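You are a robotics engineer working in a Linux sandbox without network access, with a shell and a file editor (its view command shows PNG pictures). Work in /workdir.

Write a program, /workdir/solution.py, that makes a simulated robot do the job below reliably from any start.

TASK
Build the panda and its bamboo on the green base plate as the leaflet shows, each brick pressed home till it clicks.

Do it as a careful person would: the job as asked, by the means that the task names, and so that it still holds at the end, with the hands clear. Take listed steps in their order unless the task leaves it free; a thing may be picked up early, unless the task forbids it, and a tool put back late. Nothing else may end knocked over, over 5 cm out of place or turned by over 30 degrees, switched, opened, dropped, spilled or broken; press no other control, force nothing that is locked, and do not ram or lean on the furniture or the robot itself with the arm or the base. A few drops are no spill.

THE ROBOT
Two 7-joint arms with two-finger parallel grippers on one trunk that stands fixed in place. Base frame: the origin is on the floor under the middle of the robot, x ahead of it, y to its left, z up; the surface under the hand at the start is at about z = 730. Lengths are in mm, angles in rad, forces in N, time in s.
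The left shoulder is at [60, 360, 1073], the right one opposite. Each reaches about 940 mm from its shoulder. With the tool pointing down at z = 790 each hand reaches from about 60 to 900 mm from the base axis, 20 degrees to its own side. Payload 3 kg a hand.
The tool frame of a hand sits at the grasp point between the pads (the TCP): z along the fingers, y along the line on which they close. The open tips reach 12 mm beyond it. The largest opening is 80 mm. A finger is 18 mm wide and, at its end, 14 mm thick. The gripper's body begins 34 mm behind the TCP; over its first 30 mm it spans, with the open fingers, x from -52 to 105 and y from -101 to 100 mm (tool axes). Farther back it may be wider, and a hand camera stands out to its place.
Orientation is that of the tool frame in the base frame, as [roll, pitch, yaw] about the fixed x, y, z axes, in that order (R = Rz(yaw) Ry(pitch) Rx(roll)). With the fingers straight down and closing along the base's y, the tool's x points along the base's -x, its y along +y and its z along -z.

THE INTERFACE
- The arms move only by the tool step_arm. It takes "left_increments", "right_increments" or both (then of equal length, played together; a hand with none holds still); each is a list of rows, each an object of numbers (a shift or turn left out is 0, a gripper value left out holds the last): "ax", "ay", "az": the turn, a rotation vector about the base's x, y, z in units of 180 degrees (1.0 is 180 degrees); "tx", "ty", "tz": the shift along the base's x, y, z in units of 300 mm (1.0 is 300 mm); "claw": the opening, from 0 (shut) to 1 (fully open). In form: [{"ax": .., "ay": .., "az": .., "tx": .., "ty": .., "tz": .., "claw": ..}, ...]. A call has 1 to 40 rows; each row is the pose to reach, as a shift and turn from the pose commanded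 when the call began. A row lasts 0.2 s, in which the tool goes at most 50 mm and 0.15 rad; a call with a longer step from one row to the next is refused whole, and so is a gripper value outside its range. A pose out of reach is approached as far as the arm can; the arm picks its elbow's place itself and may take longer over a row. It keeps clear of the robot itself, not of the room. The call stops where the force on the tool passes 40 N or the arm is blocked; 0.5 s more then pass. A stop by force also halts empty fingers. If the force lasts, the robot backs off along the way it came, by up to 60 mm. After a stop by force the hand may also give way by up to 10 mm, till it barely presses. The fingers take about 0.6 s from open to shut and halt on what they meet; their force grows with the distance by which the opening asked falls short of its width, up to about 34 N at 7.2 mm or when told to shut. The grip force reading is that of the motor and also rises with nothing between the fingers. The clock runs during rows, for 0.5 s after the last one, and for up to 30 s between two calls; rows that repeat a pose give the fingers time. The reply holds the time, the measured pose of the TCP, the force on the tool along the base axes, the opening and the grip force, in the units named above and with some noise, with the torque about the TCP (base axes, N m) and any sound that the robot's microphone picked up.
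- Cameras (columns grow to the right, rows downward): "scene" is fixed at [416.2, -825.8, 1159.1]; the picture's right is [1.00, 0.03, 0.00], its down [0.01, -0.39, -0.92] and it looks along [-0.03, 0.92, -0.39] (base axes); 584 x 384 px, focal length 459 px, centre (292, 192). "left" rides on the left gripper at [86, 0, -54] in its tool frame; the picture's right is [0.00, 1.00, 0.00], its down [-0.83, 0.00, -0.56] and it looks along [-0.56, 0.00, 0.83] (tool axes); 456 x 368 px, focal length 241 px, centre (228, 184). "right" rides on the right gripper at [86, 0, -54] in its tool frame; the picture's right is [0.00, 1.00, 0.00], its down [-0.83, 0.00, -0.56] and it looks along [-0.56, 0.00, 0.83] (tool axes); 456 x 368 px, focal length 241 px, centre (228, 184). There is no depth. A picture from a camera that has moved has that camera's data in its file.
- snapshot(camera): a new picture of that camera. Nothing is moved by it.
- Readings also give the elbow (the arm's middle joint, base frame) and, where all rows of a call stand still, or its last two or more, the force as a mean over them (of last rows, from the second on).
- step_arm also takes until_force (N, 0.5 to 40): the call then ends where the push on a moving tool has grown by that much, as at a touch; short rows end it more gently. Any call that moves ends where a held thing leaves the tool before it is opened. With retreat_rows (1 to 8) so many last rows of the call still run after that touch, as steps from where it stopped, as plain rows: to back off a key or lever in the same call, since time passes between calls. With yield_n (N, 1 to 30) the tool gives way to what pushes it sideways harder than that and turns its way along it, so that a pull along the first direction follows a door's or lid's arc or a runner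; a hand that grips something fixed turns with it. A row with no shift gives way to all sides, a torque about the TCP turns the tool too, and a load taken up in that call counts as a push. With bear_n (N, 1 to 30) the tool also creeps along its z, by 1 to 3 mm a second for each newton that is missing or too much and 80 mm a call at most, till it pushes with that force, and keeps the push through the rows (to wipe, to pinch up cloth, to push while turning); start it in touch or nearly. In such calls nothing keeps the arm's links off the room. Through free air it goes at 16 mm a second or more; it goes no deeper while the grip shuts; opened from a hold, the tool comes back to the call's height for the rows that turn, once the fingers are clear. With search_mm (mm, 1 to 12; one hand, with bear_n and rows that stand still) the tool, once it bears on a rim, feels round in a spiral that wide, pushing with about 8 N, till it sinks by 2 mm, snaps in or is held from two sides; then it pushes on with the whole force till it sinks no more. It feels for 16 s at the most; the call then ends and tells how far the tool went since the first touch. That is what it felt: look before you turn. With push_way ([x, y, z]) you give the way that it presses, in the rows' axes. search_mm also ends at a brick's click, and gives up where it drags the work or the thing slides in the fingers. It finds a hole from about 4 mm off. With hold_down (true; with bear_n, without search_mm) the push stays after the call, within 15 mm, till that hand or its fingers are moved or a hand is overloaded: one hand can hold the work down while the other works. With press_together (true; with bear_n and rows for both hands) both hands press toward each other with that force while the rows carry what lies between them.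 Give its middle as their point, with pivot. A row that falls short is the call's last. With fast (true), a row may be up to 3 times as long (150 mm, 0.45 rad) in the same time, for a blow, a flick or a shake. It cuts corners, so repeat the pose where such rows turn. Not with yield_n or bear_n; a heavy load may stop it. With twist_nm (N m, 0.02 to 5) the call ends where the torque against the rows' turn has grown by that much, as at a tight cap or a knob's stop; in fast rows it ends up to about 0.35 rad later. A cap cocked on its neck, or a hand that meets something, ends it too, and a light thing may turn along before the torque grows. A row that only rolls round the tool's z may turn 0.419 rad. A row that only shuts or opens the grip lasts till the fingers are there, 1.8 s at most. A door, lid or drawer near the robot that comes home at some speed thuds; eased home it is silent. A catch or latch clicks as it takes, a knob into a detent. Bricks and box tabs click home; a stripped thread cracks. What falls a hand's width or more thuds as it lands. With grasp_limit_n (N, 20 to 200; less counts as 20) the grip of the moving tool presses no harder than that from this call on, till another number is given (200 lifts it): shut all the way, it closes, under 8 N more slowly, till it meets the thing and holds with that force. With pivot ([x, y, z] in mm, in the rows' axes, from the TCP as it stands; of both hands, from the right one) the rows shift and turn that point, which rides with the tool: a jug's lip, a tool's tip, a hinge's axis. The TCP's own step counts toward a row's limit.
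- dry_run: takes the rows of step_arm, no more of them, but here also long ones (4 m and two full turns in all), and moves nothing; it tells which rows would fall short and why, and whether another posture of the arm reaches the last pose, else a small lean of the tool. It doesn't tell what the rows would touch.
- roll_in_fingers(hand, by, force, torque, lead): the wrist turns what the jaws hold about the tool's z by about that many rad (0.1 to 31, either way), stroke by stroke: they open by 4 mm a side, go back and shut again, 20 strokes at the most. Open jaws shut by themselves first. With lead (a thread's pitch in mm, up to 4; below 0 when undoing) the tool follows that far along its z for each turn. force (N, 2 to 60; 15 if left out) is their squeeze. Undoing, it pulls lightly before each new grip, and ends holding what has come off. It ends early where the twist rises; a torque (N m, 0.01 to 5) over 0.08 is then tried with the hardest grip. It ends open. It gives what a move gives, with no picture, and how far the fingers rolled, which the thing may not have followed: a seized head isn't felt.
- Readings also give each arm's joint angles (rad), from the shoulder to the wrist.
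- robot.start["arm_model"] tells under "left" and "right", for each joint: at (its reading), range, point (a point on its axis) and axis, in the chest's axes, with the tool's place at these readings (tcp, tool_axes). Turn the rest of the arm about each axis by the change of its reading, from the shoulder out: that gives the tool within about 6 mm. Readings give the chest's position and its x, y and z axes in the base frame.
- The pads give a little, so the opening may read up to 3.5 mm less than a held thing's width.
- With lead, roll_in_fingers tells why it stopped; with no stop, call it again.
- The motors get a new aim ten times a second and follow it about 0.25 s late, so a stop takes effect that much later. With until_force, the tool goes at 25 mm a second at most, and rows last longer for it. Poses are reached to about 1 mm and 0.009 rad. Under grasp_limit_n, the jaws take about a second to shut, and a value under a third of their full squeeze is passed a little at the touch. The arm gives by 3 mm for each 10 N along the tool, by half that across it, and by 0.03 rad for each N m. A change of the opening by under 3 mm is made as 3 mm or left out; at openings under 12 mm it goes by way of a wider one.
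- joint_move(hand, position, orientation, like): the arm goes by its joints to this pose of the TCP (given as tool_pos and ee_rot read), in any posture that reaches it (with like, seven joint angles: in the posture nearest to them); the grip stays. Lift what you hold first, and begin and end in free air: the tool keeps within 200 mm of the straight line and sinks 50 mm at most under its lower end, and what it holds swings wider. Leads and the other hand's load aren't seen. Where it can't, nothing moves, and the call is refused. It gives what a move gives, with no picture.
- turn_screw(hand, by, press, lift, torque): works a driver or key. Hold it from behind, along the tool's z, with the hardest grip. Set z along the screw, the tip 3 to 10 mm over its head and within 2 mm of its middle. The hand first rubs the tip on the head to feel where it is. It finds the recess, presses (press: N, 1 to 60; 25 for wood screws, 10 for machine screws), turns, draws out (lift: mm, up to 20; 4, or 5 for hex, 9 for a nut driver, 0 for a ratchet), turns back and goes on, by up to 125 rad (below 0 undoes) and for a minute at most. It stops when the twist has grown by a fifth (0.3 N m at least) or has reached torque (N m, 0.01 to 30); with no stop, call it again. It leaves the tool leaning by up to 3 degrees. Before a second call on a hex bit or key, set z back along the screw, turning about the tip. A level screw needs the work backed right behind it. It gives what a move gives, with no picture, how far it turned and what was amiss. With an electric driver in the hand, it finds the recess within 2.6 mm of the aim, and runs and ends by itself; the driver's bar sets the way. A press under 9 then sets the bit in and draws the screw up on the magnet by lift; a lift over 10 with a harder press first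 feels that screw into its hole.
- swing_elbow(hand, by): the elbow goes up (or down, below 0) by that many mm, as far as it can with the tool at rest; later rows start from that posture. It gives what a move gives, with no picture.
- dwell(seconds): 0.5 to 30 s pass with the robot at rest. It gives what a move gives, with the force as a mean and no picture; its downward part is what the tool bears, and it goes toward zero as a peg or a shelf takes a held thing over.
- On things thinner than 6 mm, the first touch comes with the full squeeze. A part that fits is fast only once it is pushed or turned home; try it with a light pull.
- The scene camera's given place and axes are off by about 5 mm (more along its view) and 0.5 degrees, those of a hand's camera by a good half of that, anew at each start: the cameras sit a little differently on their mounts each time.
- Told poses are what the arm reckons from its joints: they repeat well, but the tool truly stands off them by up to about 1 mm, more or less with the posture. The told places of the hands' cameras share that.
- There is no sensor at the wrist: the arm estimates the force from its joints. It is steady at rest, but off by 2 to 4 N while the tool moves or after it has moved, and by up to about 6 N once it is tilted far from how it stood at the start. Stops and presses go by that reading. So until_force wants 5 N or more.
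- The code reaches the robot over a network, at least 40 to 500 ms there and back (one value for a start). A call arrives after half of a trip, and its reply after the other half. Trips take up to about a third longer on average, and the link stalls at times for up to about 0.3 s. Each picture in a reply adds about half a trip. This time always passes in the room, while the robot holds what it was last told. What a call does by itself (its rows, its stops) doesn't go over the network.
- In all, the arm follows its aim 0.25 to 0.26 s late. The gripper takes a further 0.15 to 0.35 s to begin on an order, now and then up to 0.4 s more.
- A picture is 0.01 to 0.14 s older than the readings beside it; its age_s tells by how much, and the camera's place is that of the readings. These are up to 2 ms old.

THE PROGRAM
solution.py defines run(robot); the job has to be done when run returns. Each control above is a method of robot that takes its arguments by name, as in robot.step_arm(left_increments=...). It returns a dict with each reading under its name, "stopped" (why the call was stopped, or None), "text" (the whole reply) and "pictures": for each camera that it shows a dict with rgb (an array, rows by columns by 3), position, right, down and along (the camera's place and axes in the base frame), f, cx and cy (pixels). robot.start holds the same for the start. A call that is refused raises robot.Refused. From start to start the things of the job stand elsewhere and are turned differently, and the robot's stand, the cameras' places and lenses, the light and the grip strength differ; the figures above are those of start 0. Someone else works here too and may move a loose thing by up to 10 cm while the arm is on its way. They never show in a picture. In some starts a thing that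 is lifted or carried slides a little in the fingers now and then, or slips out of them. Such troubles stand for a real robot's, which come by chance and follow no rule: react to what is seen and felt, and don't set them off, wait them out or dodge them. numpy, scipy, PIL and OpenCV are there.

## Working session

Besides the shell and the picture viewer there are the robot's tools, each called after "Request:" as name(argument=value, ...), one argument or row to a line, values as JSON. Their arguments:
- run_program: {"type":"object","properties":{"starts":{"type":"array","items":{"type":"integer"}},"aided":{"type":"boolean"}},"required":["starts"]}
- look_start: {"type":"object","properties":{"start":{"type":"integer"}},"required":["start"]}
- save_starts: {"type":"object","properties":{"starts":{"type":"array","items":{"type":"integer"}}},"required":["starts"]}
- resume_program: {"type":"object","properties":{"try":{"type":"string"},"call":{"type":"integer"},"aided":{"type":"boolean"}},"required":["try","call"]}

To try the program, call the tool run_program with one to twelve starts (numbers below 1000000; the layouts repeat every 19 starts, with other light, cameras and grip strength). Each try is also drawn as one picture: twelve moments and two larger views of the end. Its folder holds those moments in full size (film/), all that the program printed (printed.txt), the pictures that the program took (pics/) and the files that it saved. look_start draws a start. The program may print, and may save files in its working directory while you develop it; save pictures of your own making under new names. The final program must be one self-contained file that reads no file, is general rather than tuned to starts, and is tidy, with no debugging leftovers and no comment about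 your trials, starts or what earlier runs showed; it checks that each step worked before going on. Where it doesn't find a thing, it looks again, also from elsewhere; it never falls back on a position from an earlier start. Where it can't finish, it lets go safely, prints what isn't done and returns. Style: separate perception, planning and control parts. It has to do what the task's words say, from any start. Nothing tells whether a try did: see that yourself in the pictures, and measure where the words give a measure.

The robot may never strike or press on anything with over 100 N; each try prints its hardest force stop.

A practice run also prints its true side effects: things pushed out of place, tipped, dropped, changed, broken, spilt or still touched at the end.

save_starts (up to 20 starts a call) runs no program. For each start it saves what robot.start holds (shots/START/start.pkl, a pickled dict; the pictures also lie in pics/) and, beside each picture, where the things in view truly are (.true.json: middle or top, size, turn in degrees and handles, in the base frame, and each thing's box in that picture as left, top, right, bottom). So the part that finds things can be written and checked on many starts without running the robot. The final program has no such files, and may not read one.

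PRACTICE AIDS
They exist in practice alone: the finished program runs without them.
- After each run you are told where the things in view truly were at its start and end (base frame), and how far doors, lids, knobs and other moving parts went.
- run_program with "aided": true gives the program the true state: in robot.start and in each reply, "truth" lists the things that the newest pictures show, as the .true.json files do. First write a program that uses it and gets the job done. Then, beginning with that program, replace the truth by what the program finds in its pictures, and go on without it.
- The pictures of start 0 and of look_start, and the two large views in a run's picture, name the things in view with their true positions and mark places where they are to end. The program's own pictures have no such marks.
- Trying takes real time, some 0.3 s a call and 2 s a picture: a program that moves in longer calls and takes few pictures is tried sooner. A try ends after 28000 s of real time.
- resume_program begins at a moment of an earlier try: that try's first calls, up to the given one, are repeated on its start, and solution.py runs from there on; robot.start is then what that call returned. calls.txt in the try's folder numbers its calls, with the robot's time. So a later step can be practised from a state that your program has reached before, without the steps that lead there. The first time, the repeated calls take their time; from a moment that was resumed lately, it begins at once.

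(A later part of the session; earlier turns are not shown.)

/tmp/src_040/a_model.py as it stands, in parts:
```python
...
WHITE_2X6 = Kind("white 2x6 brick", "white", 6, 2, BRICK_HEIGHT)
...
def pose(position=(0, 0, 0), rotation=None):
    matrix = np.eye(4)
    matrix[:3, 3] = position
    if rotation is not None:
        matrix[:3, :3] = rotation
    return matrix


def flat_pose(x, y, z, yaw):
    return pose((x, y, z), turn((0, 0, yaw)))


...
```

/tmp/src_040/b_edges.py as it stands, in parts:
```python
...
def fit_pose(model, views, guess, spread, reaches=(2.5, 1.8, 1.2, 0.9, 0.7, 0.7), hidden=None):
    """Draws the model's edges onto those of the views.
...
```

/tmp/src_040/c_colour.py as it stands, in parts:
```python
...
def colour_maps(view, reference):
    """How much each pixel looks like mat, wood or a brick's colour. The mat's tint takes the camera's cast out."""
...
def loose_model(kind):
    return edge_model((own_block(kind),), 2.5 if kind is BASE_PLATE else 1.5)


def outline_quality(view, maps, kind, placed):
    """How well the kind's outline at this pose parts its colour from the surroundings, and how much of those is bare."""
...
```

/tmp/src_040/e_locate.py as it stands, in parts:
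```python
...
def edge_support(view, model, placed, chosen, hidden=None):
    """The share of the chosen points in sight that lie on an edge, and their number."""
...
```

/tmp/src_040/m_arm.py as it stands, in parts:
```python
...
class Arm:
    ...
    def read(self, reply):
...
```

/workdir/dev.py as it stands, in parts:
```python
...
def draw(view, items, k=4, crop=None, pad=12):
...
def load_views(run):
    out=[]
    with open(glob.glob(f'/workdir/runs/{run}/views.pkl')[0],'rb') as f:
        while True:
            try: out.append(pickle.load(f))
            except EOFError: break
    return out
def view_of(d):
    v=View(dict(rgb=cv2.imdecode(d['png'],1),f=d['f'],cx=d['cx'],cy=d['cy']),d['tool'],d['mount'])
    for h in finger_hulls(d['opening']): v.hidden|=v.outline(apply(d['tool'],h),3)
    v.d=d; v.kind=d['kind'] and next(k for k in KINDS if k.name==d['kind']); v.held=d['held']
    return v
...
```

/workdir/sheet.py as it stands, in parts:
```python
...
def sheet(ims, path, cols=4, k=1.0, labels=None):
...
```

View /workdir/v/a.png

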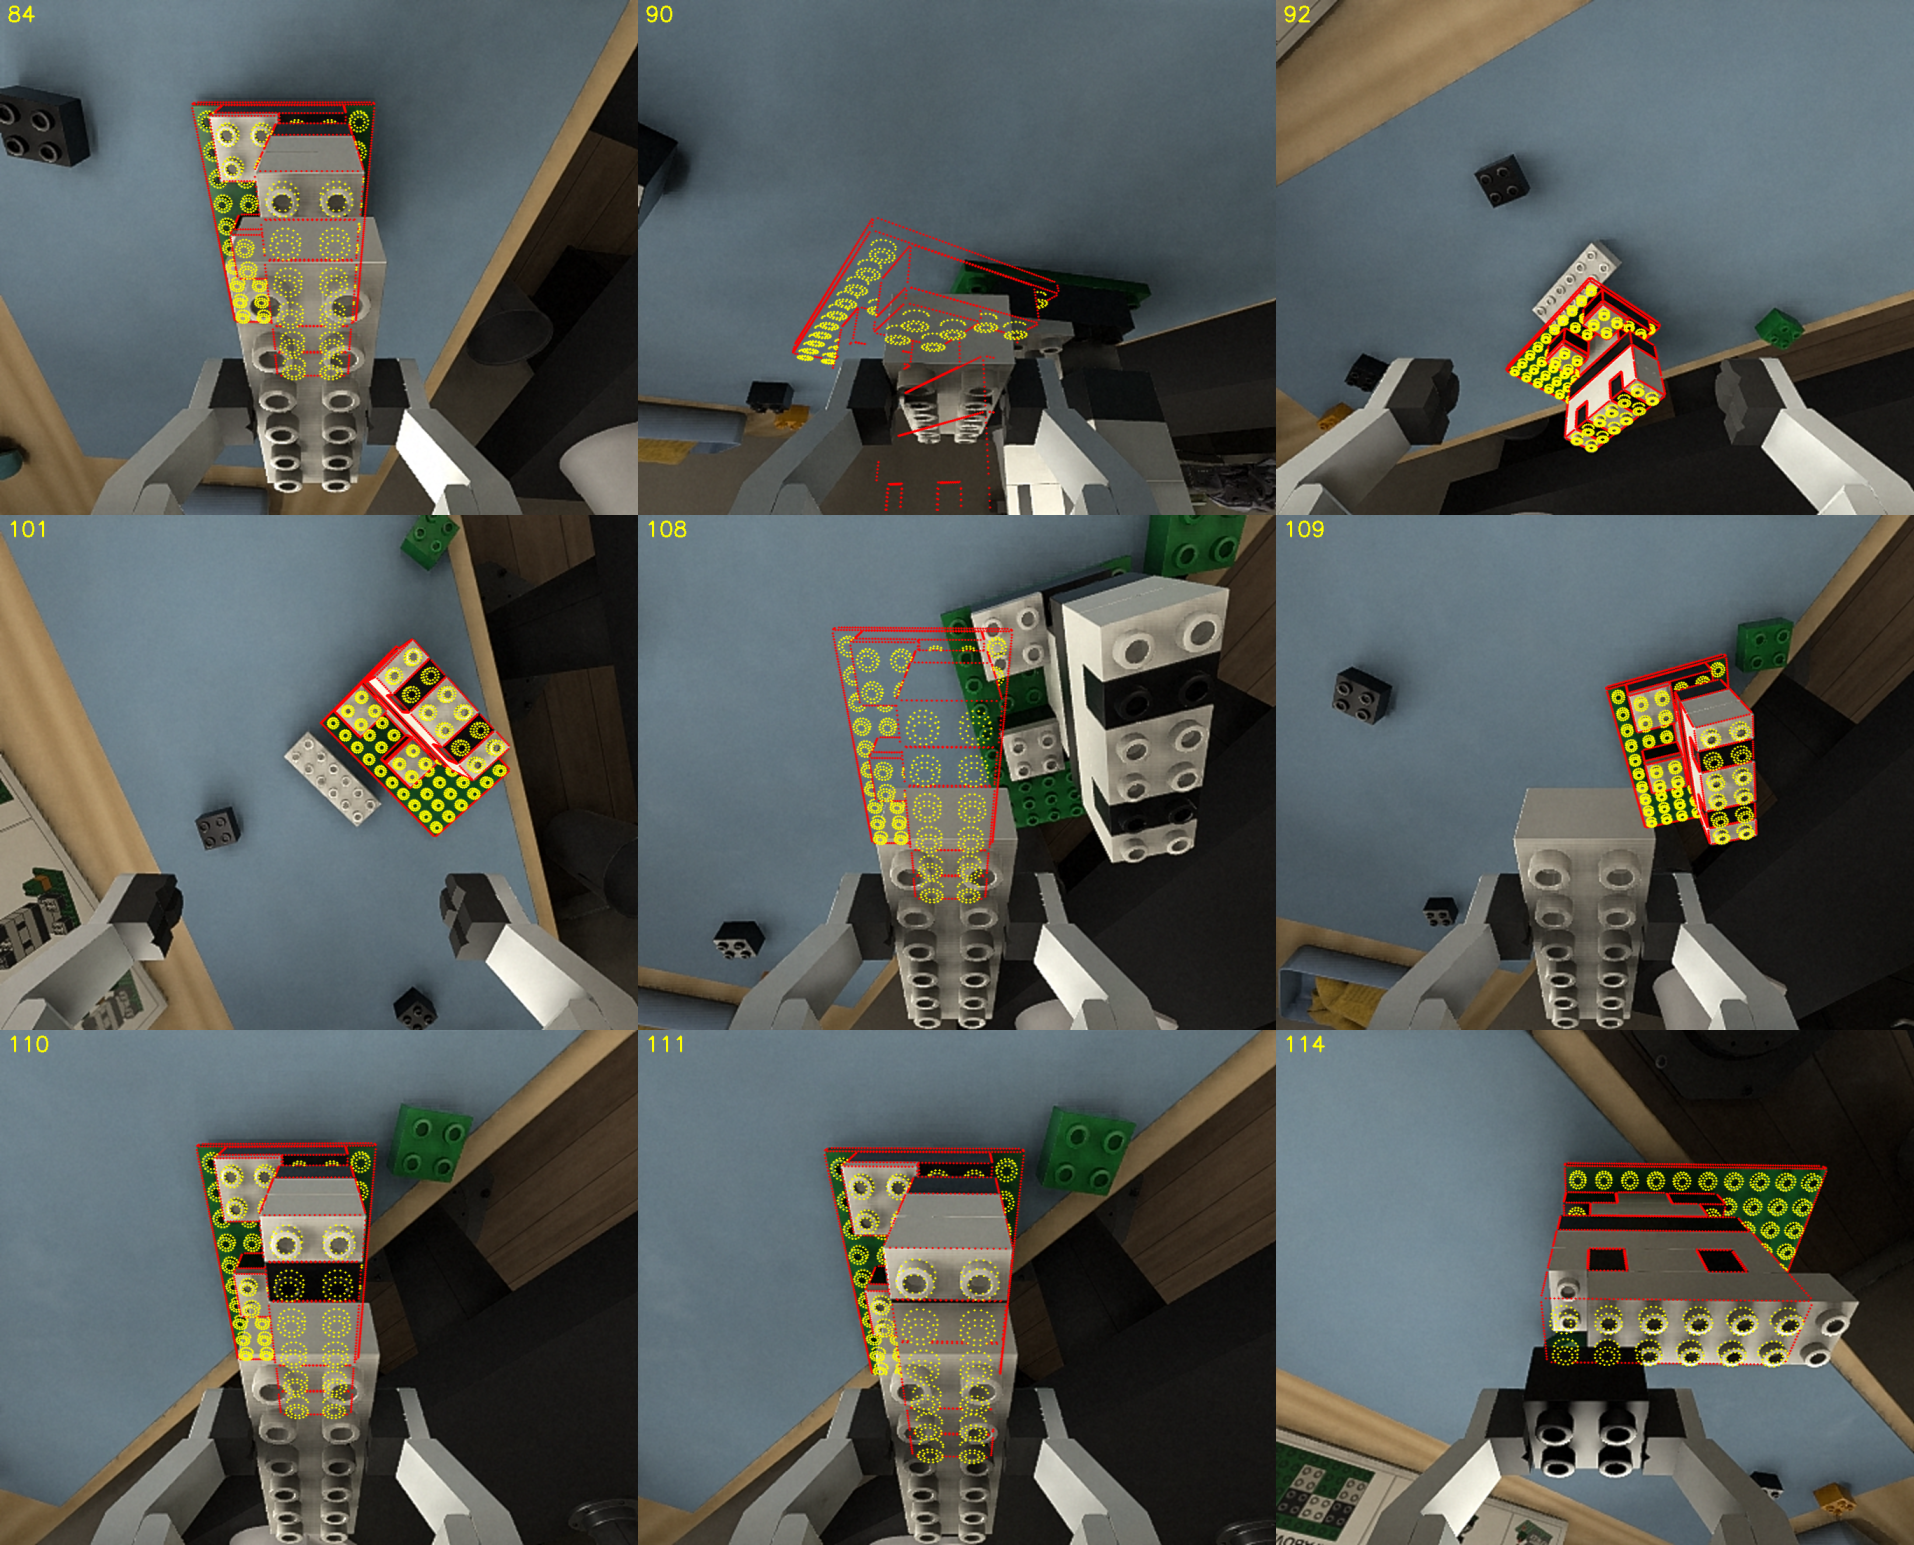

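```bash
cd /workdir; rm -f v/*.png; cat > t.py <<'E'
exec(open('dev.py').read())
vs=load_views('044_start210')
ims=[]
m=loose_model(WHITE_2X6)
for n in (106,107,108,110):
    d=vs[n]; v=view_of(d)
    if n==106: T=flat_pose(489.1,60.4,736.2,0)
    if n<108:
        best=None
        c={106:(489.1,60.4),107:(516.8,-78.8)}[n]
        T=max((fit_pose(m,[v],flat_pose(*c,736.2,y),[.1,.1,.1,.002,.002,.1]) for y in np.arange(0,np.pi,.05)),key=lambda f:f.support).pose
    else: T=d['tool']@vs[n+1]['held']
    for s in (-1,0,1):
        f=fit_pose(m,[v],T@pose((16*s,0,0)),[2,2,.3,.002,.002,.05],hidden=np.zeros_like(v.hidden) if n>=108 else None)
        print(n,s,round(f.support,2),edge_support(v,m,f.pose,m.on_box), outline_quality(v,colour_maps(v,d['tint']),WHITE_2X6,f.pose))
    im=draw(v,[(m,T)],k=2)
    cv2.putText(im,str(n),(10,30),0,1,(255,255,0),2)
    ims.append(im)
sheet(ims,'v/a.png',2,.8)
E
python3 t.py; cat src/b_edges.py
```

```text
106 -1 0.59 (0.5975555848105242, 251) (np.float32(0.66681415), np.float32(0.58161867))
106 0 0.77 (0.8375273872877691, 251) (np.float32(0.9418802), np.float32(0.68893254))
106 1 0.6 (0.6111845886022154, 251) (np.float32(0.6525333), np.float32(0.6017812))
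107 -1 0.49 (0.47769573700649653, 198) (np.float32(0.43801287), np.float32(0.8191763))
107 0 0.58 (0.571911286063962, 198) (np.float32(0.6283672), np.float32(0.79415953))
107 1 0.78 (0.8669725008653771, 196) (np.float32(0.9437883), np.float32(0.88611543))
108 -1 0.76 (0.9118290267098756, 131) (np.float32(0.7880889), np.float32(0.45351472))
108 0 0.53 (0.3988314419391555, 129) (np.float32(0.4009496), np.float32(0.40625))
108 1 0.45 (0.2719579492831696, 131) (np.float32(0.21477829), np.float32(0.4276316))
110 -1 0.73 (0.8889175303634566, 131) (np.float32(0.5939837), np.float32(0.0520362))
110 0 0.55 (0.5066611424546763, 131) (np.float32(0.350161), np.float32(0.16640127))
110 1 0.5 (0.45550427433321317, 130) (np.float32(0.3954519), np.float32(0.32329842))
# ======================================================================================
# Perception: pictures and edge models
# ======================================================================================

BLACK_INSET = 0.22          # in a picture, the light round a black brick eats this far into it


class View:
    """A picture with the poses of its hand and its camera (x right, y down, z along the view)."""

    def __init__(self, picture, tool, mount):
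        self.rgb = np.asarray(picture["rgb"])[..., :3]
        self.tool, self.camera = tool, tool @ mount
        self.focal = picture["f"]
        self.centre = np.array([picture["cx"], picture["cy"]]) - 0.5
        self.hidden = np.zeros(self.rgb.shape[:2], np.uint8)
        self.smooth = cv2.GaussianBlur(self.rgb.astype(np.float32), (0, 0), 0.6)
        self.slope_x = cv2.Scharr(self.smooth, cv2.CV_32F, 1, 0, scale=1 / 32)
        self.slope_y = cv2.Scharr(self.smooth, cv2.CV_32F, 0, 1, scale=1 / 32)
        self.grain = max(0.4, float(np.percentile(np.linalg.norm(self.slope_x, axis=2), 40)))

    @property
    def eye(self):
        return self.camera[:3, 3]

    def project(self, points):
        local = (points - self.eye) @ self.camera[:3, :3]
        return local[..., :2] / np.maximum(local[..., 2:], 1.0) * self.focal + self.centre

    def on_level(self, pixels, z):
        """Where the rays through these pixels meet the level z."""
        flat = (np.asarray(pixels, float) - self.centre) / self.focal
        rays = np.concatenate([flat, np.ones(flat.shape[:-1] + (1,))], -1) @ self.camera[:3, :3].T
        return self.eye + rays * (z - self.eye[2]) / np.minimum(rays[..., 2:], -1e-3)

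    def outline(self, corners, grow=0):
        """Mask of the convex body with these corners."""
        mask = np.zeros_like(self.hidden)
        hull = cv2.convexHull(np.round(self.project(corners) * 16).astype(np.int32))
        cv2.fillConvexPoly(mask, hull, 1, shift=4)
        return cv2.dilate(mask, np.ones((2 * grow + 1,) * 2, np.uint8)) if grow else mask

    def shows(self, pixels, hidden=None, margin=3):
        rows, columns = self.hidden.shape
        x, y = np.round(pixels).astype(int).T
        inside = (x >= margin) & (x < columns - margin) & (y >= margin) & (y < rows - margin)
        mask = self.hidden if hidden is None else hidden
        return inside & (mask[y.clip(0, rows - 1), x.clip(0, columns - 1)] == 0)

    def sample(self, image, pixels):
        return cv2.remap(image, pixels.astype(np.float32), None, cv2.INTER_CUBIC, borderMode=cv2.BORDER_REPLICATE)

    def edge_profiles(self, pixels, normals, offsets, glint):
        """The strength of the edge along each normal at the offsets, and of what runs across it.

        With glint (pixels), a thin bright line counts as one edge at its middle, not as two beside it.
        """
        taps = pixels[:, None] + normals[:, None] * offsets[None, :, None]
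        slope_x, slope_y = self.sample(self.slope_x, taps), self.sample(self.slope_y, taps)
        nx, ny = normals[:, 0, None, None], normals[:, 1, None, None]
        slope = slope_x * nx + slope_y * ny
        bend = np.gradient(slope, offsets[1] - offsets[0], axis=1) * np.float32(glint)[:, None, None]
        return np.sqrt((slope ** 2 + bend ** 2).sum(2)), np.linalg.norm(slope_y * nx - slope_x * ny, axis=2)

    @cached_property
    def edge_field(self):
        """Thinned edges as vectors of twice their normal's angle, so that both polarities count alike."""
        xx, yy = (self.slope_x ** 2).sum(2), (self.slope_y ** 2).sum(2)
        xy = 2 * (self.slope_x * self.slope_y).sum(2)
        power = np.hypot(xx - yy, xy) + 1e-6
        angle = 0.5 * np.arctan2(xy, xx - yy)
        normal = np.dstack([np.cos(angle), np.sin(angle)])
        grid = np.dstack(np.meshgrid(np.arange(xx.shape[1]), np.arange(xx.shape[0])))
        ridge = (power >= self.sample(power, grid + normal)) & (power >= self.sample(power, grid - normal))
        weight = ridge / (power + (5 * self.grain) ** 2)
        return 2.2 * cv2.GaussianBlur(np.dstack([(xx - yy) * weight, xy * weight]).astype(np.float32), (0, 0), 0.9)


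class EdgeModel:
    """Points along the edges of a body of blocks, with their tangents."""

    def __init__(self, blocks, spacing=1.5):
        self.blocks = blocks
        half = np.array([(b.columns * PITCH / 2, b.rows * PITCH / 2, 0) for b in blocks])
        middle = np.array([(b.x, b.y, b.z) for b in blocks])
        inset = np.array([[BLACK_INSET * (b.colour == "black")] for b in blocks]) + (PLAY, PLAY, 0)
        self.low = middle - half + inset
        self.high = middle + half - inset + [(0, 0, b.height) for b in blocks]
        studs = np.array([(b.x + (i - (b.columns - 1) / 2) * PITCH, b.y + (j - (b.rows - 1) / 2) * PITCH, b.z + b.height)
                          for b in blocks for i in range(b.columns) for j in range(b.rows)])
        self.studs = studs[self._block_at(studs + (0, 0, 1)) < 0]
        box_edges = list(self._box_edges(spacing))
        edges = [*box_edges, *self._stud_edges(spacing)]
        self.points = np.concatenate([points for points, _ in edges])
        self.tangents = np.concatenate([np.broadcast_to(tangents, points.shape) for points, tangents in edges])
        self.on_box = np.arange(len(self.points)) < sum(len(points) for points, _ in box_edges)
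        self.weight = np.where(self.on_box, 1.0, 0.5)
        self.glint = np.where(self.on_box, 1.1, 0.0)

    def _block_at(self, points):
        inside = ((points[:, None] > self.low) & (points[:, None] < self.high)).all(2)
        return np.where(inside.any(1), inside.argmax(1), -1)

    def _box_edges(self, spacing):
        """All box edges but for the seams between flush blocks of one colour."""
        colours = np.array([b.colour for b in self.blocks] + [""])
        for index, (low, high) in enumerate(zip(self.low, self.high)):
            for axis, sides in product(range(3), product((0, 1), repeat=2)):
                length = high[axis] - low[axis]
                count = max(2, round((length - 2) / spacing))
                points = np.zeros((count, 3))
                points[:, axis] = low[axis] + 1 + (length - 2) * (np.arange(count) + 0.5) / count
                outward = []
                for other, side in zip([a for a in range(3) if a != axis], sides):
                    points[:, other] = (low, high)[side][other]
                    outward.append(np.eye(3)[other] * (2 * side - 1))
                first, second, diagonal = (colours[self._block_at(points + a * outward[0] + b * outward[1])]
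                                           for a, b in ((1, -1), (-1, 1), (1, 1)))
                own = colours[index]
                seam = ((first == own) & (second == "") | (second == own) & (first == "")) & (diagonal == "")
                buried = (first != "") & (second != "")
                yield points[~seam & ~buried], np.eye(3)[axis]

    def _stud_edges(self, spacing):
        """The rim, the bore and the foot of each open stud."""
        for radius, z in ((STUD_RADIUS, STUD_HEIGHT), (BORE_RADIUS, STUD_HEIGHT), (STUD_RADIUS, 0.0)):
            count = 2 * max(3, round(np.pi * radius / spacing / 1.3))
            angle = 2 * np.pi * (np.arange(count) + 0.5) / count
            ring = np.stack([radius * np.cos(angle), radius * np.sin(angle), np.full(count, z)], 1)
            tangent = np.stack([-np.sin(angle), np.cos(angle), np.zeros(count)], 1)
            yield (self.studs[:, None] + ring).reshape(-1, 3), np.tile(tangent, (len(self.studs), 1))

    def unobstructed(self, eye):
        """Which points the body itself leaves open to an eye at this place of its own frame."""
        rays = eye - self.points
        rays = np.where(np.abs(rays) < 1e-6, 1e-6, rays)
        near = (self.low + 0.03 - self.points[:, None]) / rays[:, None]
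        far = (self.high - 0.03 - self.points[:, None]) / rays[:, None]
        enter, leave = np.minimum(near, far).max(2), np.maximum(near, far).min(2)
        clear = ~((enter < leave) & (leave > 0)).any(1)
        index = np.flatnonzero(clear)
        points, rays = self.points[index], rays[index]
        foot = (self.studs[:, 2] - points[:, 2:]) / rays[:, 2:]
        top = foot + (STUD_HEIGHT - 0.05) / rays[:, 2:]
        first, last = np.maximum(np.minimum(foot, top), 0), np.maximum(foot, top)
        dx, dy = self.studs[:, 0] - points[:, :1], self.studs[:, 1] - points[:, 1:2]
        closest = (dx * rays[:, :1] + dy * rays[:, 1:2]) / (rays[:, :1] ** 2 + rays[:, 1:2] ** 2)
        closest = np.minimum(np.maximum(closest, first), last)
        gap = np.hypot(dx - closest * rays[:, :1], dy - closest * rays[:, 1:2])
        clear[index] = ~((last > 0) & (gap < STUD_RADIUS - 0.05)).any(1)
        return clear

    def corners(self, index=0):
        """Corners of a hull round one block and its studs."""
        low, high = self.low[index], self.high[index]
        inset = np.array([1, 1, 0]) * (PITCH / 2 - STUD_RADIUS)
        return np.r_[box_corners(low, high), box_corners(low + inset, high - inset + (0, 0, STUD_HEIGHT))]

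    def seen(self, view, placed, hidden=None):
        """Indices of the points that the view shows of the body at this pose."""
        index = np.flatnonzero(self.unobstructed(apply(inverse(placed), view.eye)))
        points = apply(placed, self.points[index])
        ahead = (points - view.eye) @ view.camera[:3, 2] > 15
        return index[ahead & view.shows(view.project(points), hidden)]

    def image_edges(self, view, placed, index):
        """Base-frame places, pixels and image normals of some of the points."""
        points = apply(placed, self.points[index])
        pixels = view.project(points)
        way = view.project(points + 0.1 * self.tangents[index] @ placed[:3, :3].T) - pixels
        way /= np.maximum(np.linalg.norm(way, axis=1, keepdims=True), 1e-9)
        return points, pixels, np.stack([-way[:, 1], way[:, 0]], 1)


@lru_cache(maxsize=None)
def edge_model(blocks, spacing=1.5):
    return EdgeModel(blocks, spacing)


def nearest_edges(view, pixels, normals, glint, reach):
    """For each pixel the offset along its normal to the likeliest edge, and how distinct that is (0 to 1)."""
    step = 0.5
    count = int(np.ceil((reach * 2 + 1) / step))
    offsets = np.arange(-count, count + 1) * step
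    along, across = view.edge_profiles(pixels, normals, offsets, glint)
    before, peak, after = along[:, :-2], along[:, 1:-1], along[:, 2:]
    is_peak = (peak >= before) & (peak > after)
    place = offsets[1:-1] + step * 0.5 * (before - after) / np.minimum(before - 2 * peak + after, -1e-6)
    place = np.where(is_peak, place, 0.0)
    distinct = peak ** 2 / (peak ** 2 + 4 * across[:, 1:-1] ** 2 + (4 * view.grain) ** 2) * is_peak
    best = (distinct * peak ** 0.3 * np.exp(-0.5 * (place / reach) ** 2)).argmax(1)
    rows = np.arange(len(pixels))
    return place[rows, best], distinct[rows, best]


Fit = namedtuple("Fit", "pose support information count")


def fit_pose(model, views, guess, spread, reaches=(2.5, 1.8, 1.2, 0.9, 0.7, 0.7), hidden=None):
    """Draws the model's edges onto those of the views.

    spread holds the standard deviations of the pose about the guess, or is its information matrix.
    The fit's support is the share of the model's points that found an edge.
    """
    spread = np.asarray(spread, float)
    firmness = spread if spread.ndim == 2 else np.diag(spread ** -2.0)
    placed, support, information, count = guess, 0.0, firmness, 0
    for round_, reach in enumerate(reaches):
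        if round_ % 3 == 0:
            shown = [(view, model.seen(view, placed, hidden)) for view in views]
            shown = [(view, index) for view, index in shown if len(index)]
            count = sum(len(index) for _, index in shown)
            if count < 12:
                return Fit(guess, 0.0, firmness, count)
        slopes, offsets, weights = [], [], []
        for view, index in shown:
            points, pixels, normals = model.image_edges(view, placed, index)
            offset, distinct = nearest_edges(view, pixels, normals, model.glint[index], reach)
            depth = (points - view.eye) @ view.camera[:3, 2]
            inward = -(normals * (pixels - view.centre)).sum(1) / view.focal
            pull = np.c_[normals, inward] @ view.camera[:3, :3].T * (view.focal / depth)[:, None]
            slopes.append(np.c_[pull, np.cross(points - placed[:3, 3], pull)])
            offsets.append(offset)
            weights.append(distinct * model.weight[index])
        slopes, offsets, weights = map(np.concatenate, (slopes, offsets, weights))
        away = difference(placed, guess)
        step = np.zeros(6)
        for _ in range(4):
            miss = offsets - slopes @ step
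            weight = weights / (1 + (miss / (0.6 * reach)) ** 2) ** 2
            information = slopes.T @ (slopes * weight[:, None]) + firmness
            step = np.linalg.solve(information, slopes.T @ (weight * offsets) - firmness @ away)
        placed = nudged(placed, step)
        support = float((weights * np.exp(-0.5 * ((offsets - slopes @ step) / 0.7) ** 2)).sum()
                        / sum(model.weight[index].sum() for _, index in shown))
    return Fit(placed, support, information, count)


def doubled(normals, weights):
    """Normals as the edge field holds them, with weights that add up to 1."""
    x, y = normals.T
    return np.stack([x * x - y * y, 2 * x * y], 1) * (weights / weights.sum())[:, None]


def best_match(view, model, placed, sweeps, pivot, hidden=None):
    """Of the poses round placed, the one whose edges lie best on the view's.

    Each sweep holds a step (shift and turn about the pivot) and how many of them to go to either side.
    """
    index = model.seen(view, placed, hidden)
    if len(index) < 12:
        return placed
    index = index[::1 + len(index) // 400]
    points, _, normals = model.image_edges(view, placed, index)
    counts = np.array(list(product(*(range(-count, count + 1) for _, count in sweeps))))
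    steps = counts @ np.array([step for step, _ in sweeps])
    moved = (points - pivot) @ turn(steps[:, 3:]).transpose(0, 2, 1) + pivot + steps[:, None, :3]
    field = cv2.remap(cv2.GaussianBlur(view.edge_field, (0, 0), 0.9), view.project(moved).astype(np.float32), None,
                      cv2.INTER_LINEAR)
    step = steps[(field * doubled(normals, model.weight[index])).sum((1, 2)).argmax()]
    return nudged(pose(pivot), step) @ pose(-pivot) @ placed


def match_scores(view, model, placed, radius, region=None, hidden=None):
    """How well the body's picture matches the view at each shift of up to radius pixels.

    With a region (a map of the body's colour), its outline also has to enclose that colour.
    """
    index = model.seen(view, placed, hidden)
    if len(index) < 12:
        return np.zeros((2 * radius + 1,) * 2)
    _, pixels, normals = model.image_edges(view, placed, index)
    low = np.floor(pixels.min(0)).astype(int) - 5
    size = np.ceil(pixels.max(0)).astype(int) + 6 - low
    template = np.zeros((size[1], size[0], 2), np.float32)
    np.add.at(template, tuple((np.round(pixels).astype(int) - low).T[::-1]), doubled(normals, model.weight[index]))
    scores = cv2.matchTemplate(window(view.edge_field, low - radius, size + 2 * radius), template, cv2.TM_CCORR)
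    if region is not None:
        inside, ring = inside_and_ring(window(view.outline(apply(placed, model.corners())), low, size))
        template = (inside / max(inside.sum(), 1) - ring / max(ring.sum(), 1)).astype(np.float32)
        scores = scores + cv2.matchTemplate(window(region, low - radius, size + 2 * radius), template, cv2.TM_CCORR)
    return scores


def window(image, low, size):
    """A cut of the image, filled up with zeros beyond its border."""
    shift = np.float32([[1, 0, -low[0]], [0, 1, -low[1]]])
    return cv2.warpAffine(image, shift, (int(size[0]), int(size[1])), flags=cv2.INTER_NEAREST)


def disc(radius):
    return cv2.getStructuringElement(cv2.MORPH_ELLIPSE, (2 * radius + 1,) * 2)


def inside_and_ring(outline):
    """The inner part of a mask, and a band a little outside it."""
    return cv2.erode(outline, disc(1)) > 0, cv2.dilate(outline, disc(4)) > cv2.dilate(outline, disc(1))


def slide_to_match(view, model, placed, radius, region=None, hidden=None, anchor=None):
    """The best score within radius pixels, and the pose slid there at its own height."""
    scores = match_scores(view, model, placed, radius, region, hidden)
    row, column = np.unravel_index(scores.argmax(), scores.shape)
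    anchor = apply(placed, (0, 0, model.high[0, 2])) if anchor is None else anchor
    there = view.on_level(view.project(anchor) + (column - radius, row - radius), anchor[2])
    return float(scores[row, column]), nudged(placed, np.r_[there - anchor, 0, 0, 0])
```

View /workdir/v/a.png

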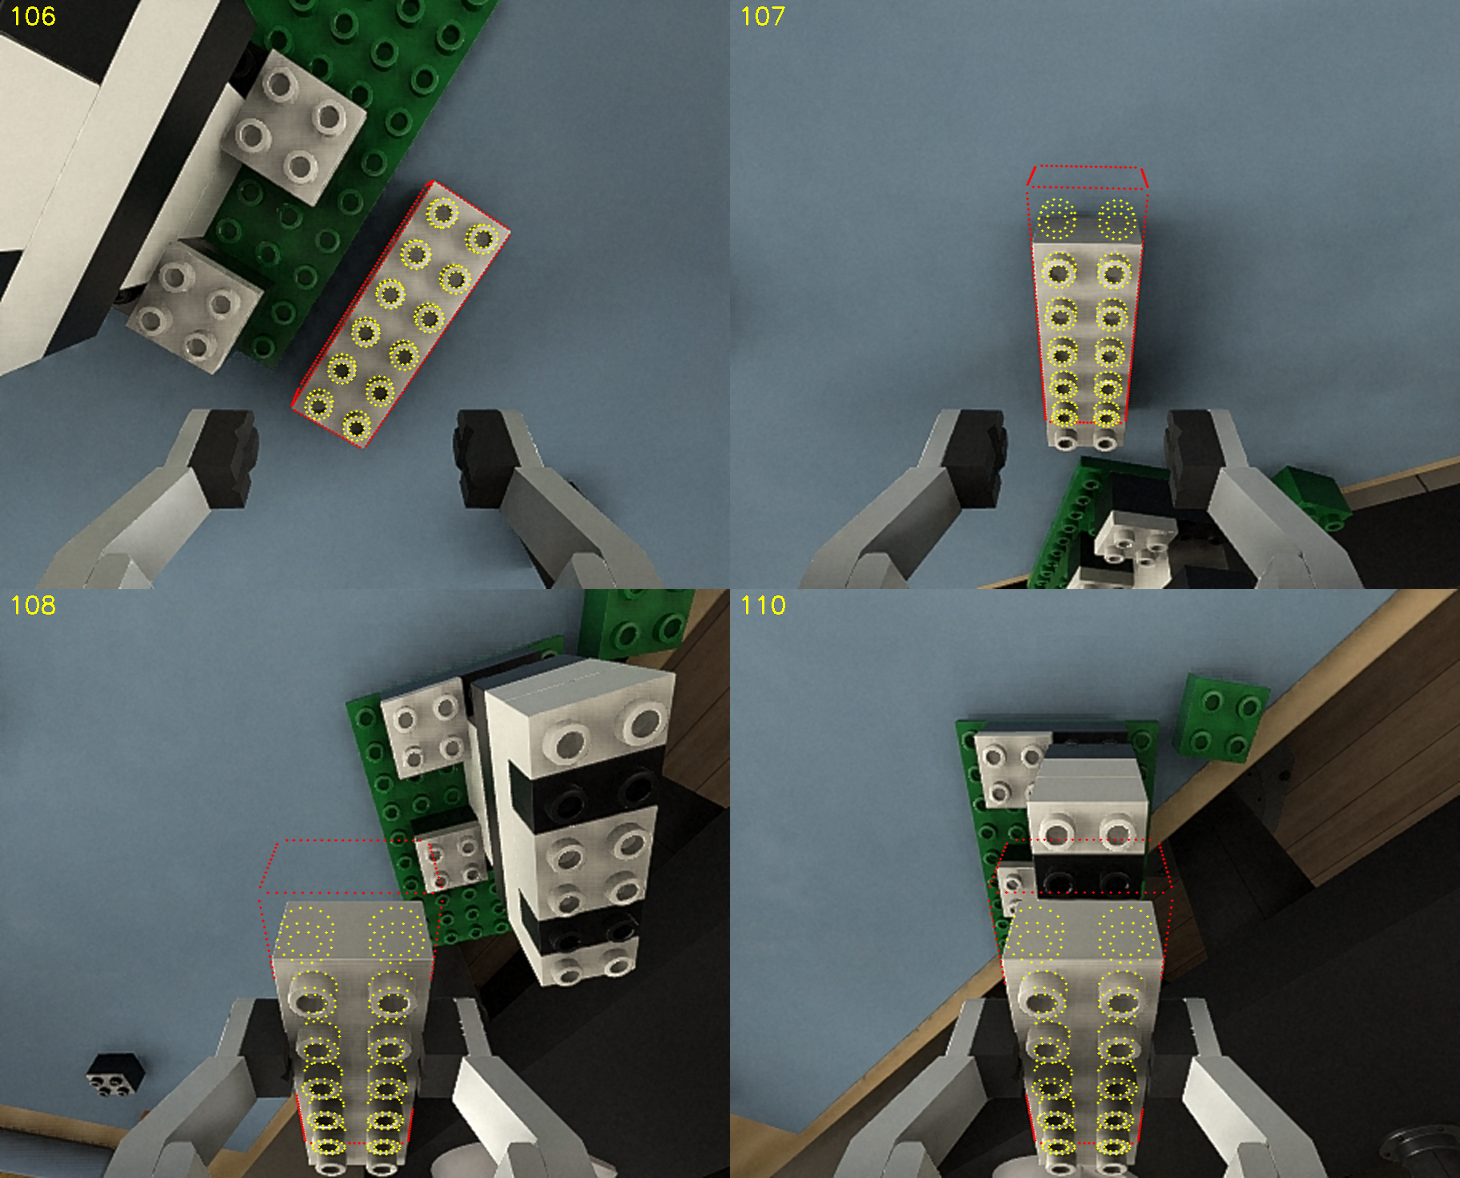

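```bash
cd /workdir; cat src/h_path.py; sed -n 1,140p src/m_arm.py
```

```text
# ======================================================================================
# Planning: the hand's shape, the room round it, and paths
# ======================================================================================

FULL_OPENING = 80.0
TIP_REACH = 12.0            # of the fingertips beyond the TCP
FINGER_LENGTH = 34.0        # from the TCP back to the gripper's body
FINGER_WIDTH = 18.0
FINGER_THICKNESS = 14.0
WRIST_DISTANCE = 210.0      # from the TCP back to the wrist's joints
POINTING_DOWN = np.diag([-1.0, 1.0, -1.0])
ROW_SHIFT, ROW_TURN = 46.0, 0.142
CLOSE_CLEARANCE = 9.0
WIDE_CLEARANCE = 45.0       # also clears a brick that has fallen onto the build


HAND_BODY = np.concatenate([
    box_surface((-32, -101, -107), (32, 101, -FINGER_LENGTH), 12),     # the gripper
    box_surface((-54, -45, -93), (-32, 45, -52), 12),                  # its connector box
    box_surface((32, -24, -110), (110, 24, -36), 12),                  # the camera on its bracket
    box_surface((-50, -50, -300), (50, 50, -107), 20),                 # the wrist
])


@lru_cache(maxsize=None)
def finger_points(narrow, wide):
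    """The space that the fingers sweep between two openings, in the tool frame."""
    finger = np.r_[box_surface((-FINGER_WIDTH / 2, narrow / 2, -9), (FINGER_WIDTH / 2, wide / 2 + FINGER_THICKNESS, TIP_REACH), 4),
                   box_surface((-10, narrow / 2 + 4, -FINGER_LENGTH), (10, wide / 2 + 26, -12), 8)]
    return np.r_[finger, finger * (1, -1, 1)]


def finger_hulls(opening):
    """Corners of the pads and of the shanks above them, in the tool frame."""
    hulls = []
    for side in (np.array([1, 1, 1]), np.array([1, -1, 1])):
        inner = opening / 2
        hulls.append(side * box_corners((-9, inner, -9), (9, inner + FINGER_THICKNESS, TIP_REACH)))
        hulls.append(side * np.r_[box_corners((-9, inner + 6, -9), (9, inner + 16, -6)),
                                  box_corners((-11, inner, -45), (11, inner + 28, -32))])
    return hulls


def hand_rotation(yaw, lean=0.0, roll=0.0):
    """Fingers down, the camera behind them as seen along yaw; a lean tips the wrist away from the camera's side."""
    return turn((0, 0, yaw)) @ turn((0, lean, 0)) @ turn((roll, 0, 0)) @ POINTING_DOWN


def as_standing(brick):
    """A stand-in for a brick that lies anyhow: a plain box that stands on its lowest face, and its pose."""
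    kind, placed, size = brick.kind, brick.pose, full_size(brick.kind)
    up = np.abs(placed[2, :3]).argmax()
    if up == 2 and placed[2, 2] > 0:
        return kind, placed
    along, across = sorted({0, 1, 2} - {up}, key=lambda axis: -size[axis])
    x, z = placed[:3, along], placed[:3, up] * np.sign(placed[2, up])
    box = kind._replace(length=size[along] / PITCH, width=size[across] / PITCH, height=size[up])
    return box, pose(apply(placed, (0, 0, size[2] / 2)) - z * size[up] / 2, np.stack([x, np.cross(z, x), z], 1))


class Room:
    """What a hand has to stay above: the table with its things, the loose bricks and the build."""

    def __init__(self, scene, without=None, daring=False):
        self.table = scene.table
        self.daring = daring                # leaves out the things beside the mat, whose heights are upper bounds
        self.cruising_level = scene.level + BRICK_HEIGHT + STUD_HEIGHT + 3    # clears bricks that aren't known of
        self.boxes = []
        for block in build_blocks(scene.seats):
            placed, half = scene.plate @ pose((block.x, block.y, 0)), np.array([block.columns, block.rows]) * PITCH / 2
            top = scene.level + block.z + block.height
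            self.boxes += [(placed, half - PLAY, top), (placed, half - PITCH / 2 + STUD_RADIUS, top + STUD_HEIGHT)]
        for brick in scene.loose:
            if brick is not without:
                corners = brick.corners()
                placed = flat_pose(*corners.mean(0), yaw_of(as_standing(brick)[1]))
                half = np.abs(apply(inverse(placed), corners)[:, :2]).max(0)
                self.boxes.append((placed, half + 3, corners[:, 2].max() + 1))

    def floor(self, points, margin):
        """For each point the level of the table, or of the highest brick that comes within the margin of it sideways."""
        floor = self.table.ground(points, margin + 1.5)
        middle = points[:, :2].mean(0)
        radius = np.linalg.norm(points[:, :2] - middle, axis=1).max() + 2 * abs(margin)
        for placed, half, top in self.boxes:
            if np.linalg.norm(placed[:2, 3] - middle) < radius + np.linalg.norm(half):
                over = (np.abs((points[:, :2] - placed[:2, 3]) @ placed[:2, :2]) < half + margin).all(1)
                floor[over] = np.maximum(floor[over], top)
        return floor

    def headroom(self, points, margin):
        """By how much the lowest of the points clears all that comes within the margin of it sideways."""
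        tops = 0 if self.daring else self.table.tops(points, margin + 4)
        return float((points[:, 2] - np.maximum(self.floor(points, margin), tops)).min())

    def could_lie(self, kind, placed):
        """Whether a brick at this pose rests on something without being sunk into it."""
        points, middle = apply(placed, brick_surface(kind)), middle_of(kind, placed)
        return ((points[:, 2] - self.table.ground(points, -4)).min() > -2.5 and middle[2] - self.floor(middle[None], -2)[0] > -4
                and (points[:, 2] - self.floor(points, -6)).min() > -6 and (points[:, 2] - self.floor(points, 3)).min() < 2.5)

    def intrusion(self, tool, narrow, wide):
        """How far short of this pose the hand may be stopped, coming straight down to work its fingers there."""
        return max(0.0, 0.3 - self.headroom(apply(tool, finger_points(narrow, wide)), 0.8),
                   4 - self.headroom(apply(tool, HAND_BODY), 4))

    def admits(self, tool, narrow, wide):
        return self.intrusion(tool, narrow, wide) == 0


def unwound(arm, tool):
    """A pose as position, tilt and yaw; the yaw is counted as the wrist has to turn, round its middle position."""
    _, _, z, w = Rotation.from_matrix(tool[:3, :3] @ POINTING_DOWN).as_quat()
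    middle = easy_yaw(arm, tool[:3, 3])
    yaw = middle + wrapped(2 * np.arctan2(z, w) - middle)
    return np.r_[tool[:3, 3], turn_vector(turn((0, 0, -yaw)) @ tool[:3, :3] @ POINTING_DOWN), yaw]


def wound(state):
    return pose(state[:3], turn((0, 0, state[6])) @ turn(state[3:6]) @ POINTING_DOWN)


def easy_yaw(arm, position):
    x, y = position[:2] - arm.shoulder[:2]
    return np.arctan2(y, x) - arm.sign * np.pi / 4


def strain(arm, tool):
    """A rough cost of a pose for the arm: 0 where it is at ease, infinite where it can't be reached."""
    wrist = apply(tool, (0, 0, -WRIST_DISTANCE)) - arm.shoulder
    near, far = np.linalg.norm(wrist[:2]), np.linalg.norm(wrist)
    twist = abs(unwound(arm, tool)[6] - easy_yaw(arm, tool[:3, 3]))
    tipped_back = tool[:2, 2] @ unit(wrist[:2])         # this brings the forearm down to the table
    if near < 235 or far > 880 or twist > 2.95 or tipped_back > 0.58:
        return np.inf
    across = -arm.sign * tool[1, 3]                     # towards the other shoulder
    return (max(0, 290 - near) + max(0, far - 790) + max(0, across - 300)) / 25 + max(0, twist - 2.2) * 3


def efforts(states):
    """How many rows each stretch between the states takes."""
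    change = np.diff(states, axis=0)
    return np.maximum(np.linalg.norm(change[:, :3], axis=1) / ROW_SHIFT,
                      (np.linalg.norm(change[:, 3:6], axis=1) + np.abs(change[:, 6])) / ROW_TURN)


def rows_along(states):
    """Poses for the rows along a line of states, with a gentle start and end."""
    done = np.r_[0, np.cumsum(efforts(states) + 1e-9)]
    count = int(np.ceil(done[-1]))
    shares = np.arange(1, count + 1) / count if count < 2 else np.r_[np.arange(0.5, count) / count, 1]
    return [wound(state) for state in np.stack([np.interp(shares * done[-1], done, column) for column in states.T], 1)]


def plan_route(arm, room, start, goal, load, clearance):
    """Rows that go up from start, across with this clearance over all that is in the way, and down to goal."""
    ends = np.array([unwound(arm, start), unwound(arm, goal)])
    states = np.linspace(*ends, int(efforts(ends)[0] * 2.5) + 2)
    outward = states[:, :2] - arm.shoulder[:2]
    radii = np.linalg.norm(outward, axis=1)
    least = np.linspace(*np.minimum(radii[[0, -1]], 330), len(states))
    states[:, :2] += outward * np.maximum(least / radii - 1, 0)[:, None]
    if room is None:
        needed = np.full(len(states), ends[:, 2].max())
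    else:
        shape = np.r_[HAND_BODY, load]
        shapes = [apply(wound(state), shape) for state in states]
        needed = states[:, 2] + [max(clearance - room.headroom(points, 12), room.cruising_level - points[:, 2].min())
                                 for points in shapes]
    way = np.r_[0, np.cumsum(np.linalg.norm(np.diff(states[:, :2], axis=0), axis=1) + 100 * np.abs(np.diff(states[:, 6])))]
    apart = np.abs(way[:, None] - way)
    floor = (needed - np.maximum(apart - 35, 0)).max(1)
    states[:, 2] = np.maximum.reduce([floor, np.full(len(states), ends[:, 2].min()),
                                      ends[0, 2] - apart[0], ends[1, 2] - apart[-1]])
    legs = [np.array([ends[0], states[0]]), states, np.array([states[-1], ends[1]])]
    return [row for leg in legs if efforts(leg).sum() > 0.01 for row in rows_along(leg)] or [goal]
# ======================================================================================
# Control: one arm with its camera
# ======================================================================================

ARM_STIFFNESS = 1230.0      # N for each rad that the aim lies under the hand, as seen from the shoulder
OUTWARD_STRAY = 0.27        # mm for each mm that the arm gives
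KNEAD_ANGLE = 0.027
SMALLEST_STEPS = np.array([1, 1, 1, 0.009, 0.009, 0.009])


class Setback(Exception):
    """A step didn't work; the job can go on after a new look."""


class Arm:
    """Moves one hand to absolute poses and takes its pictures."""

    def __init__(self, robot, side, sounds):
        self.robot, self.side, self.sounds = robot, side, sounds
        self.sign = 1 if side == "left" else -1
        self.shoulder = np.array(robot.start["arm_model"][side]["point"][0]) + robot.start["chest position"]
        self.height_error = 0.0             # of this arm's readings against the other's
        self.read(robot.start)
        self.aim = self.tool                # the pose commanded last
        told = robot.start["pictures"][side]
        axes = Rotation.from_matrix(np.stack([told["right"], told["down"], told["along"]], 1)).as_matrix()
        self.mount = inverse(self.tool) @ pose(told["position"], axes)
        self.tint = None                    # of the mat, in this camera
        self.kind = self.held = None        # the brick in the fingers, and its pose in the tool frame
        self.bias = np.zeros(2)             # by which this hand has been missing the studs, along its x and y
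        self.parked = False
        self.was_stopped = False            # by something that wasn't expected in its way

    def read(self, reply):
        def reading(name):
            return np.array(reply[f"{self.side}_{name}"], float)
        self.tool = pose(reading("tool_pos") - self.height_error * UP, Rotation.from_euler("xyz", reading("ee_rot")).as_matrix())
        self.force = reading("wrist_force")
        self.opening = float(reading("gripper_width"))
        self.stopped = bool(reply.get("stopped"))
        self.listen(reply)
        if "left the tool" in str(reply.get("stopped")):
            self.kind = self.held = None
            self.aim = self.tool
            raise Setback("the brick slipped out of the fingers")

    def correct_height(self, error):
        self.height_error += error
        self.tool, self.aim = raised(self.tool, -error), raised(self.aim, -error)

    def listen(self, reply):
        self.sounds.extend(re.findall("click|pop", str(reply.get("heard"))))

    def rows(self, poses, opening=None):
        steps = np.array([difference(target, self.aim) for target in poses])
        for last, step in zip(steps[:-1, 3:], steps[1:, 3:]):
            if last @ step < -1:            # past half a turn, the turn is counted on
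                step -= 2 * np.pi * unit(step)
        steps /= [300.0] * 3 + [np.pi] * 3
        claw = {} if opening is None else {"claw": float(np.clip(opening / FULL_OPENING, 0, 1))}
        return {f"{self.side}_increments": [dict(zip(("tx", "ty", "tz", "ax", "ay", "az"), map(float, step)), **claw)
                                            for step in steps]}

    def play(self, poses, opening=None, **options):
        """One call through these poses. Tells whether it ran to its end."""
        self.read(self.robot.step_arm(**self.rows(poses, opening), **options))
        self.aim = self.tool if self.stopped else poses[-1]
        self.parked = False
        return not self.stopped

    def follow(self, path, opening=None):
        """Goes through the poses in free air. Tells whether the arm reached the last."""
        while path:
            count = next((i for i, p in enumerate(path[:40]) if np.linalg.norm(difference(p, self.aim)[3:]) > 2.8), 40)
            if not self.play(path[:count], opening):
                self.was_stopped = True
                raise Setback(f"the {self.side} hand was stopped on its way")
            path = path[count:]
        miss = difference(self.tool, self.aim)
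        if np.linalg.norm(miss[:3]) > 2.5 or np.linalg.norm(miss[3:]) > 0.02:
            self.aim = self.tool
        return np.linalg.norm(miss[:3]) < 5 and np.linalg.norm(miss[3:]) < 0.05

    def line_to(self, *targets):
        states = np.array([unwound(self, tool) for tool in (self.aim, *targets)])
        return [row for index in range(len(targets)) for row in rows_along(states[index:index + 2])]

    def route_to(self, goal, room, clearance):
        load = finger_points(0, FULL_OPENING)
        if self.kind:
            load = np.r_[load, apply(self.held, brick_surface(self.kind))]
        return plan_route(self, room, self.aim, goal, load, clearance)

    def reaches(self, *goals):
        """Whether the arm can go to these poses in turn, each time coming from above."""
        path, last = [], self.aim
        for goal in goals:
            ends = np.array([unwound(self, last), unwound(self, raised(goal, 50))])
            states = np.linspace(*ends, int(abs(ends[1, 6] - ends[0, 6]) / 0.8) + 3)[1:]
            outward = states[:-1, :2] - self.shoulder[:2]
            states[:-1, :2] += outward * np.maximum(330 / np.linalg.norm(outward, axis=1, keepdims=True) - 1, 0)
            path += [*map(wound, states), goal]
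            last = goal
        try:
            return "fall short" not in self.robot.dry_run(**self.rows(path))["text"]
        except self.robot.Refused:
            return False

    def feel_along(self, targets, step, force, opening=None):
        """Goes through the poses in steps of so many mm. Tells whether it met something on the way."""
        path = []
        for start, target in zip([self.aim, *targets], targets):
            change = difference(target, start)
            count = int(max(np.linalg.norm(change[:3]) / step, np.linalg.norm(change[3:]) / 0.06)) + 1
            path += [nudged(start, change * i / count) for i in range(1, count + 1)]
        return not self.play(path, opening, until_force=force)

    def give(self, touch):
        """The shift of aim for each N of a push straight down. The arm gives, and strays outward."""
        inward = np.r_[self.shoulder[:2] - touch[:2, 3], 0]
        return (OUTWARD_STRAY * unit(inward) - UP) * max(np.linalg.norm(inward), 440) / ARM_STIFFNESS

    def load(self, give):
        """The push that the lag of the hand behind its aim stands for."""
        return (self.aim - self.tool)[2, 3] / give[2]

    def knead(self, touch, give, force, shift=(0, 0, 0)):
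        """Bears down with the fingertips, shifts them with what is under them, and rocks them so that each stud takes the push.

        Gives the height over touch at which they came to rest. Where they meet nothing, that is 5 mm under it.
        """
        if not self.feel_along([raised(touch, -5)], 2, 5):
            self.rise(14)
            return -5.0
        loading, tip = [pose(share * force * give) @ self.aim for share in (0.25, 0.45, 0.6, 0.7)], pose((0, 0, TIP_REACH))
        if self.play([*loading, *(pose(np.multiply(shift, share)) @ loading[-1] for share in (0.5, 1))]):
            rocked = [self.aim @ tip @ pose(rotation=turn(KNEAD_ANGLE * np.array(corner))) @ inverse(tip)
                      for corner in ((1, 1, 0), (-1, 1, 0), (-1, -1, 0), (1, -1, 0)) for _ in range(2)]
            self.play([self.aim] * 3 + rocked + [self.aim] * 3, bear_n=force, push_way=unit(give).tolist())
        height, eased = self.tool[2, 3] - touch[2, 3], pose(-force * give) @ self.aim
```

```bash
cd /workdir; grep -c SEARCH runs/039*/log.txt runs/042*/log.txt runs/043*/log.txt | grep -v ":0"; grep -h SEARCH runs/039*/log.txt runs/042*/log.txt runs/043*/log.txt; echo; grep SEARCH runs/044*/log.txt | sed 's/  */ /g'; awk '$0 ~ / 11[5-9][0-9]\.| 120[0-5]\./' runs/044_start210/calls.txt | cut -c1-220 | head -50
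```

```text
runs/044_start207/log.txt: 473.0 #54 SEARCH [ 22.4 -1.7 1. 0. 0.1 330.9]
runs/044_start210/log.txt: 997.3 #92 SEARCH [-64.6 -21.5 0.4 0.4 -0.4 312.6]
runs/044_start210/log.txt:1208.6 #109 SEARCH [-59.1 -56.1 0.2 1.6 -0.7 293.8]
runs/044_start210/log.txt:1337.6 #118 SEARCH [-0.2 0.5 -0.1 -1.2 0.7 -1.1]
runs/044_start210/log.txt:1421.0 #125 SEARCH [ 2.2 -2.1 0.6 -2.1 3.1 13.5]
runs/044_start213/log.txt: 548.8 #57 SEARCH [ 1.7 11.4 -0.8 -0.7 -0.2 -229.7]
runs/044_start215/log.txt: 523.3 #55 SEARCH None
runs/044_start215/log.txt: 527.3 #56 SEARCH None
runs/044_start215/log.txt: 532.4 #57 SEARCH [-1. -0.4 0.5 -0.2 0.1 -1.6]
runs/044_start215/log.txt: 670.6 #69 SEARCH [-1.2 0.5 0.6 -0.1 0.2 2.9]
runs/044_start215/log.txt: 678.1 #71 SEARCH [ 0.1 -0.5 0.7 0.1 0.4 -8.5]
runs/044_start215/log.txt: 685.4 #73 SEARCH [ 0.6 0.7 -0.2 -0. 0.2 6.4]
runs/044_start215/log.txt: 692.6 #75 SEARCH [ 0.2 -0.1 0. 0.3 0.2 0.5]
runs/044_start215/log.txt: 725.6 #78 SEARCH [-0.8 -0.2 0. 0.2 0.4 4.4]
runs/044_start215/log.txt: 733.1 #80 SEARCH [ 0.1 0.1 -0.2 -0.2 0.4 -3.1]
runs/044_start215/log.txt: 740.3 #82 SEARCH [ 0.1 0.2 -0.2 -0.1 0.4 -2.1]
runs/044_start215/log.txt: 747.6 #84 SEARCH [-0.3 -0.2 -0. -0.3 0.4 0.5]
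runs/044_start215/log.txt: 780.1 #87 SEARCH [ 0.2 -0.1 -0.1 -0.1 -0. 11.6]
runs/044_start215/log.txt: 787.5 #89 SEARCH [ -0.1 0.1 0.3 0.1 0.1 -14.7]
runs/044_start215/log.txt: 794.9 #91 SEARCH [ 0.4 -0.4 0.2 -0.3 0.3 1.2]
runs/044_start215/log.txt: 802.7 #93 SEARCH [-0.4 0.1 0.2 0. 0.4 -1.9]
runs/044_start215/log.txt: 835.1 #96 SEARCH [-0.3 0.6 0.5 -0. 0.2 8.3]
runs/044_start215/log.txt: 950.0 #103 SEARCH [-0.3 0.3 0.4 0.5 0.2 0.4]
runs/044_start215/log.txt:1258.4 #128 SEARCH [-0.2 -1. -0.1 0.3 -0.1 15.6]
runs/044_start215/log.txt:1603.5 #166 SEARCH [-1. -1.1 0.8 0.4 0.7 4.6]
runs/044_start215/log.txt:1976.5 #209 SEARCH [-1.5 0.5 0. 0.1 0. 6.7]
runs/044_start215/log.txt:2060.8 #217 SEARCH [-0.7 -0.1 0.1 0.3 1.3 -1.4]
543 1151.5 s step_arm
544 1151.8 s snapshot
545 1170.9 s dry_run
546 1173.2 s step_arm
547 1173.6 s snapshot
548 1177.5 s step_arm
549 1179.5 s step_arm
550 1180.1 s dry_run
551 1183.1 s step_arm
552 1185.9 s step_arm
553 1187.4 s step_arm
554 1188.6 s step_arm
555 1189.7 s dry_run
556 1195.3 s step_arm
557 1196.9 s step_arm
558 1197.3 s snapshot
559 1200.5 s step_arm
560 1202.5 s step_arm
561 1202.8 s dry_run
562 1205.4 s step_arm
563 1205.8 s snapshot
```

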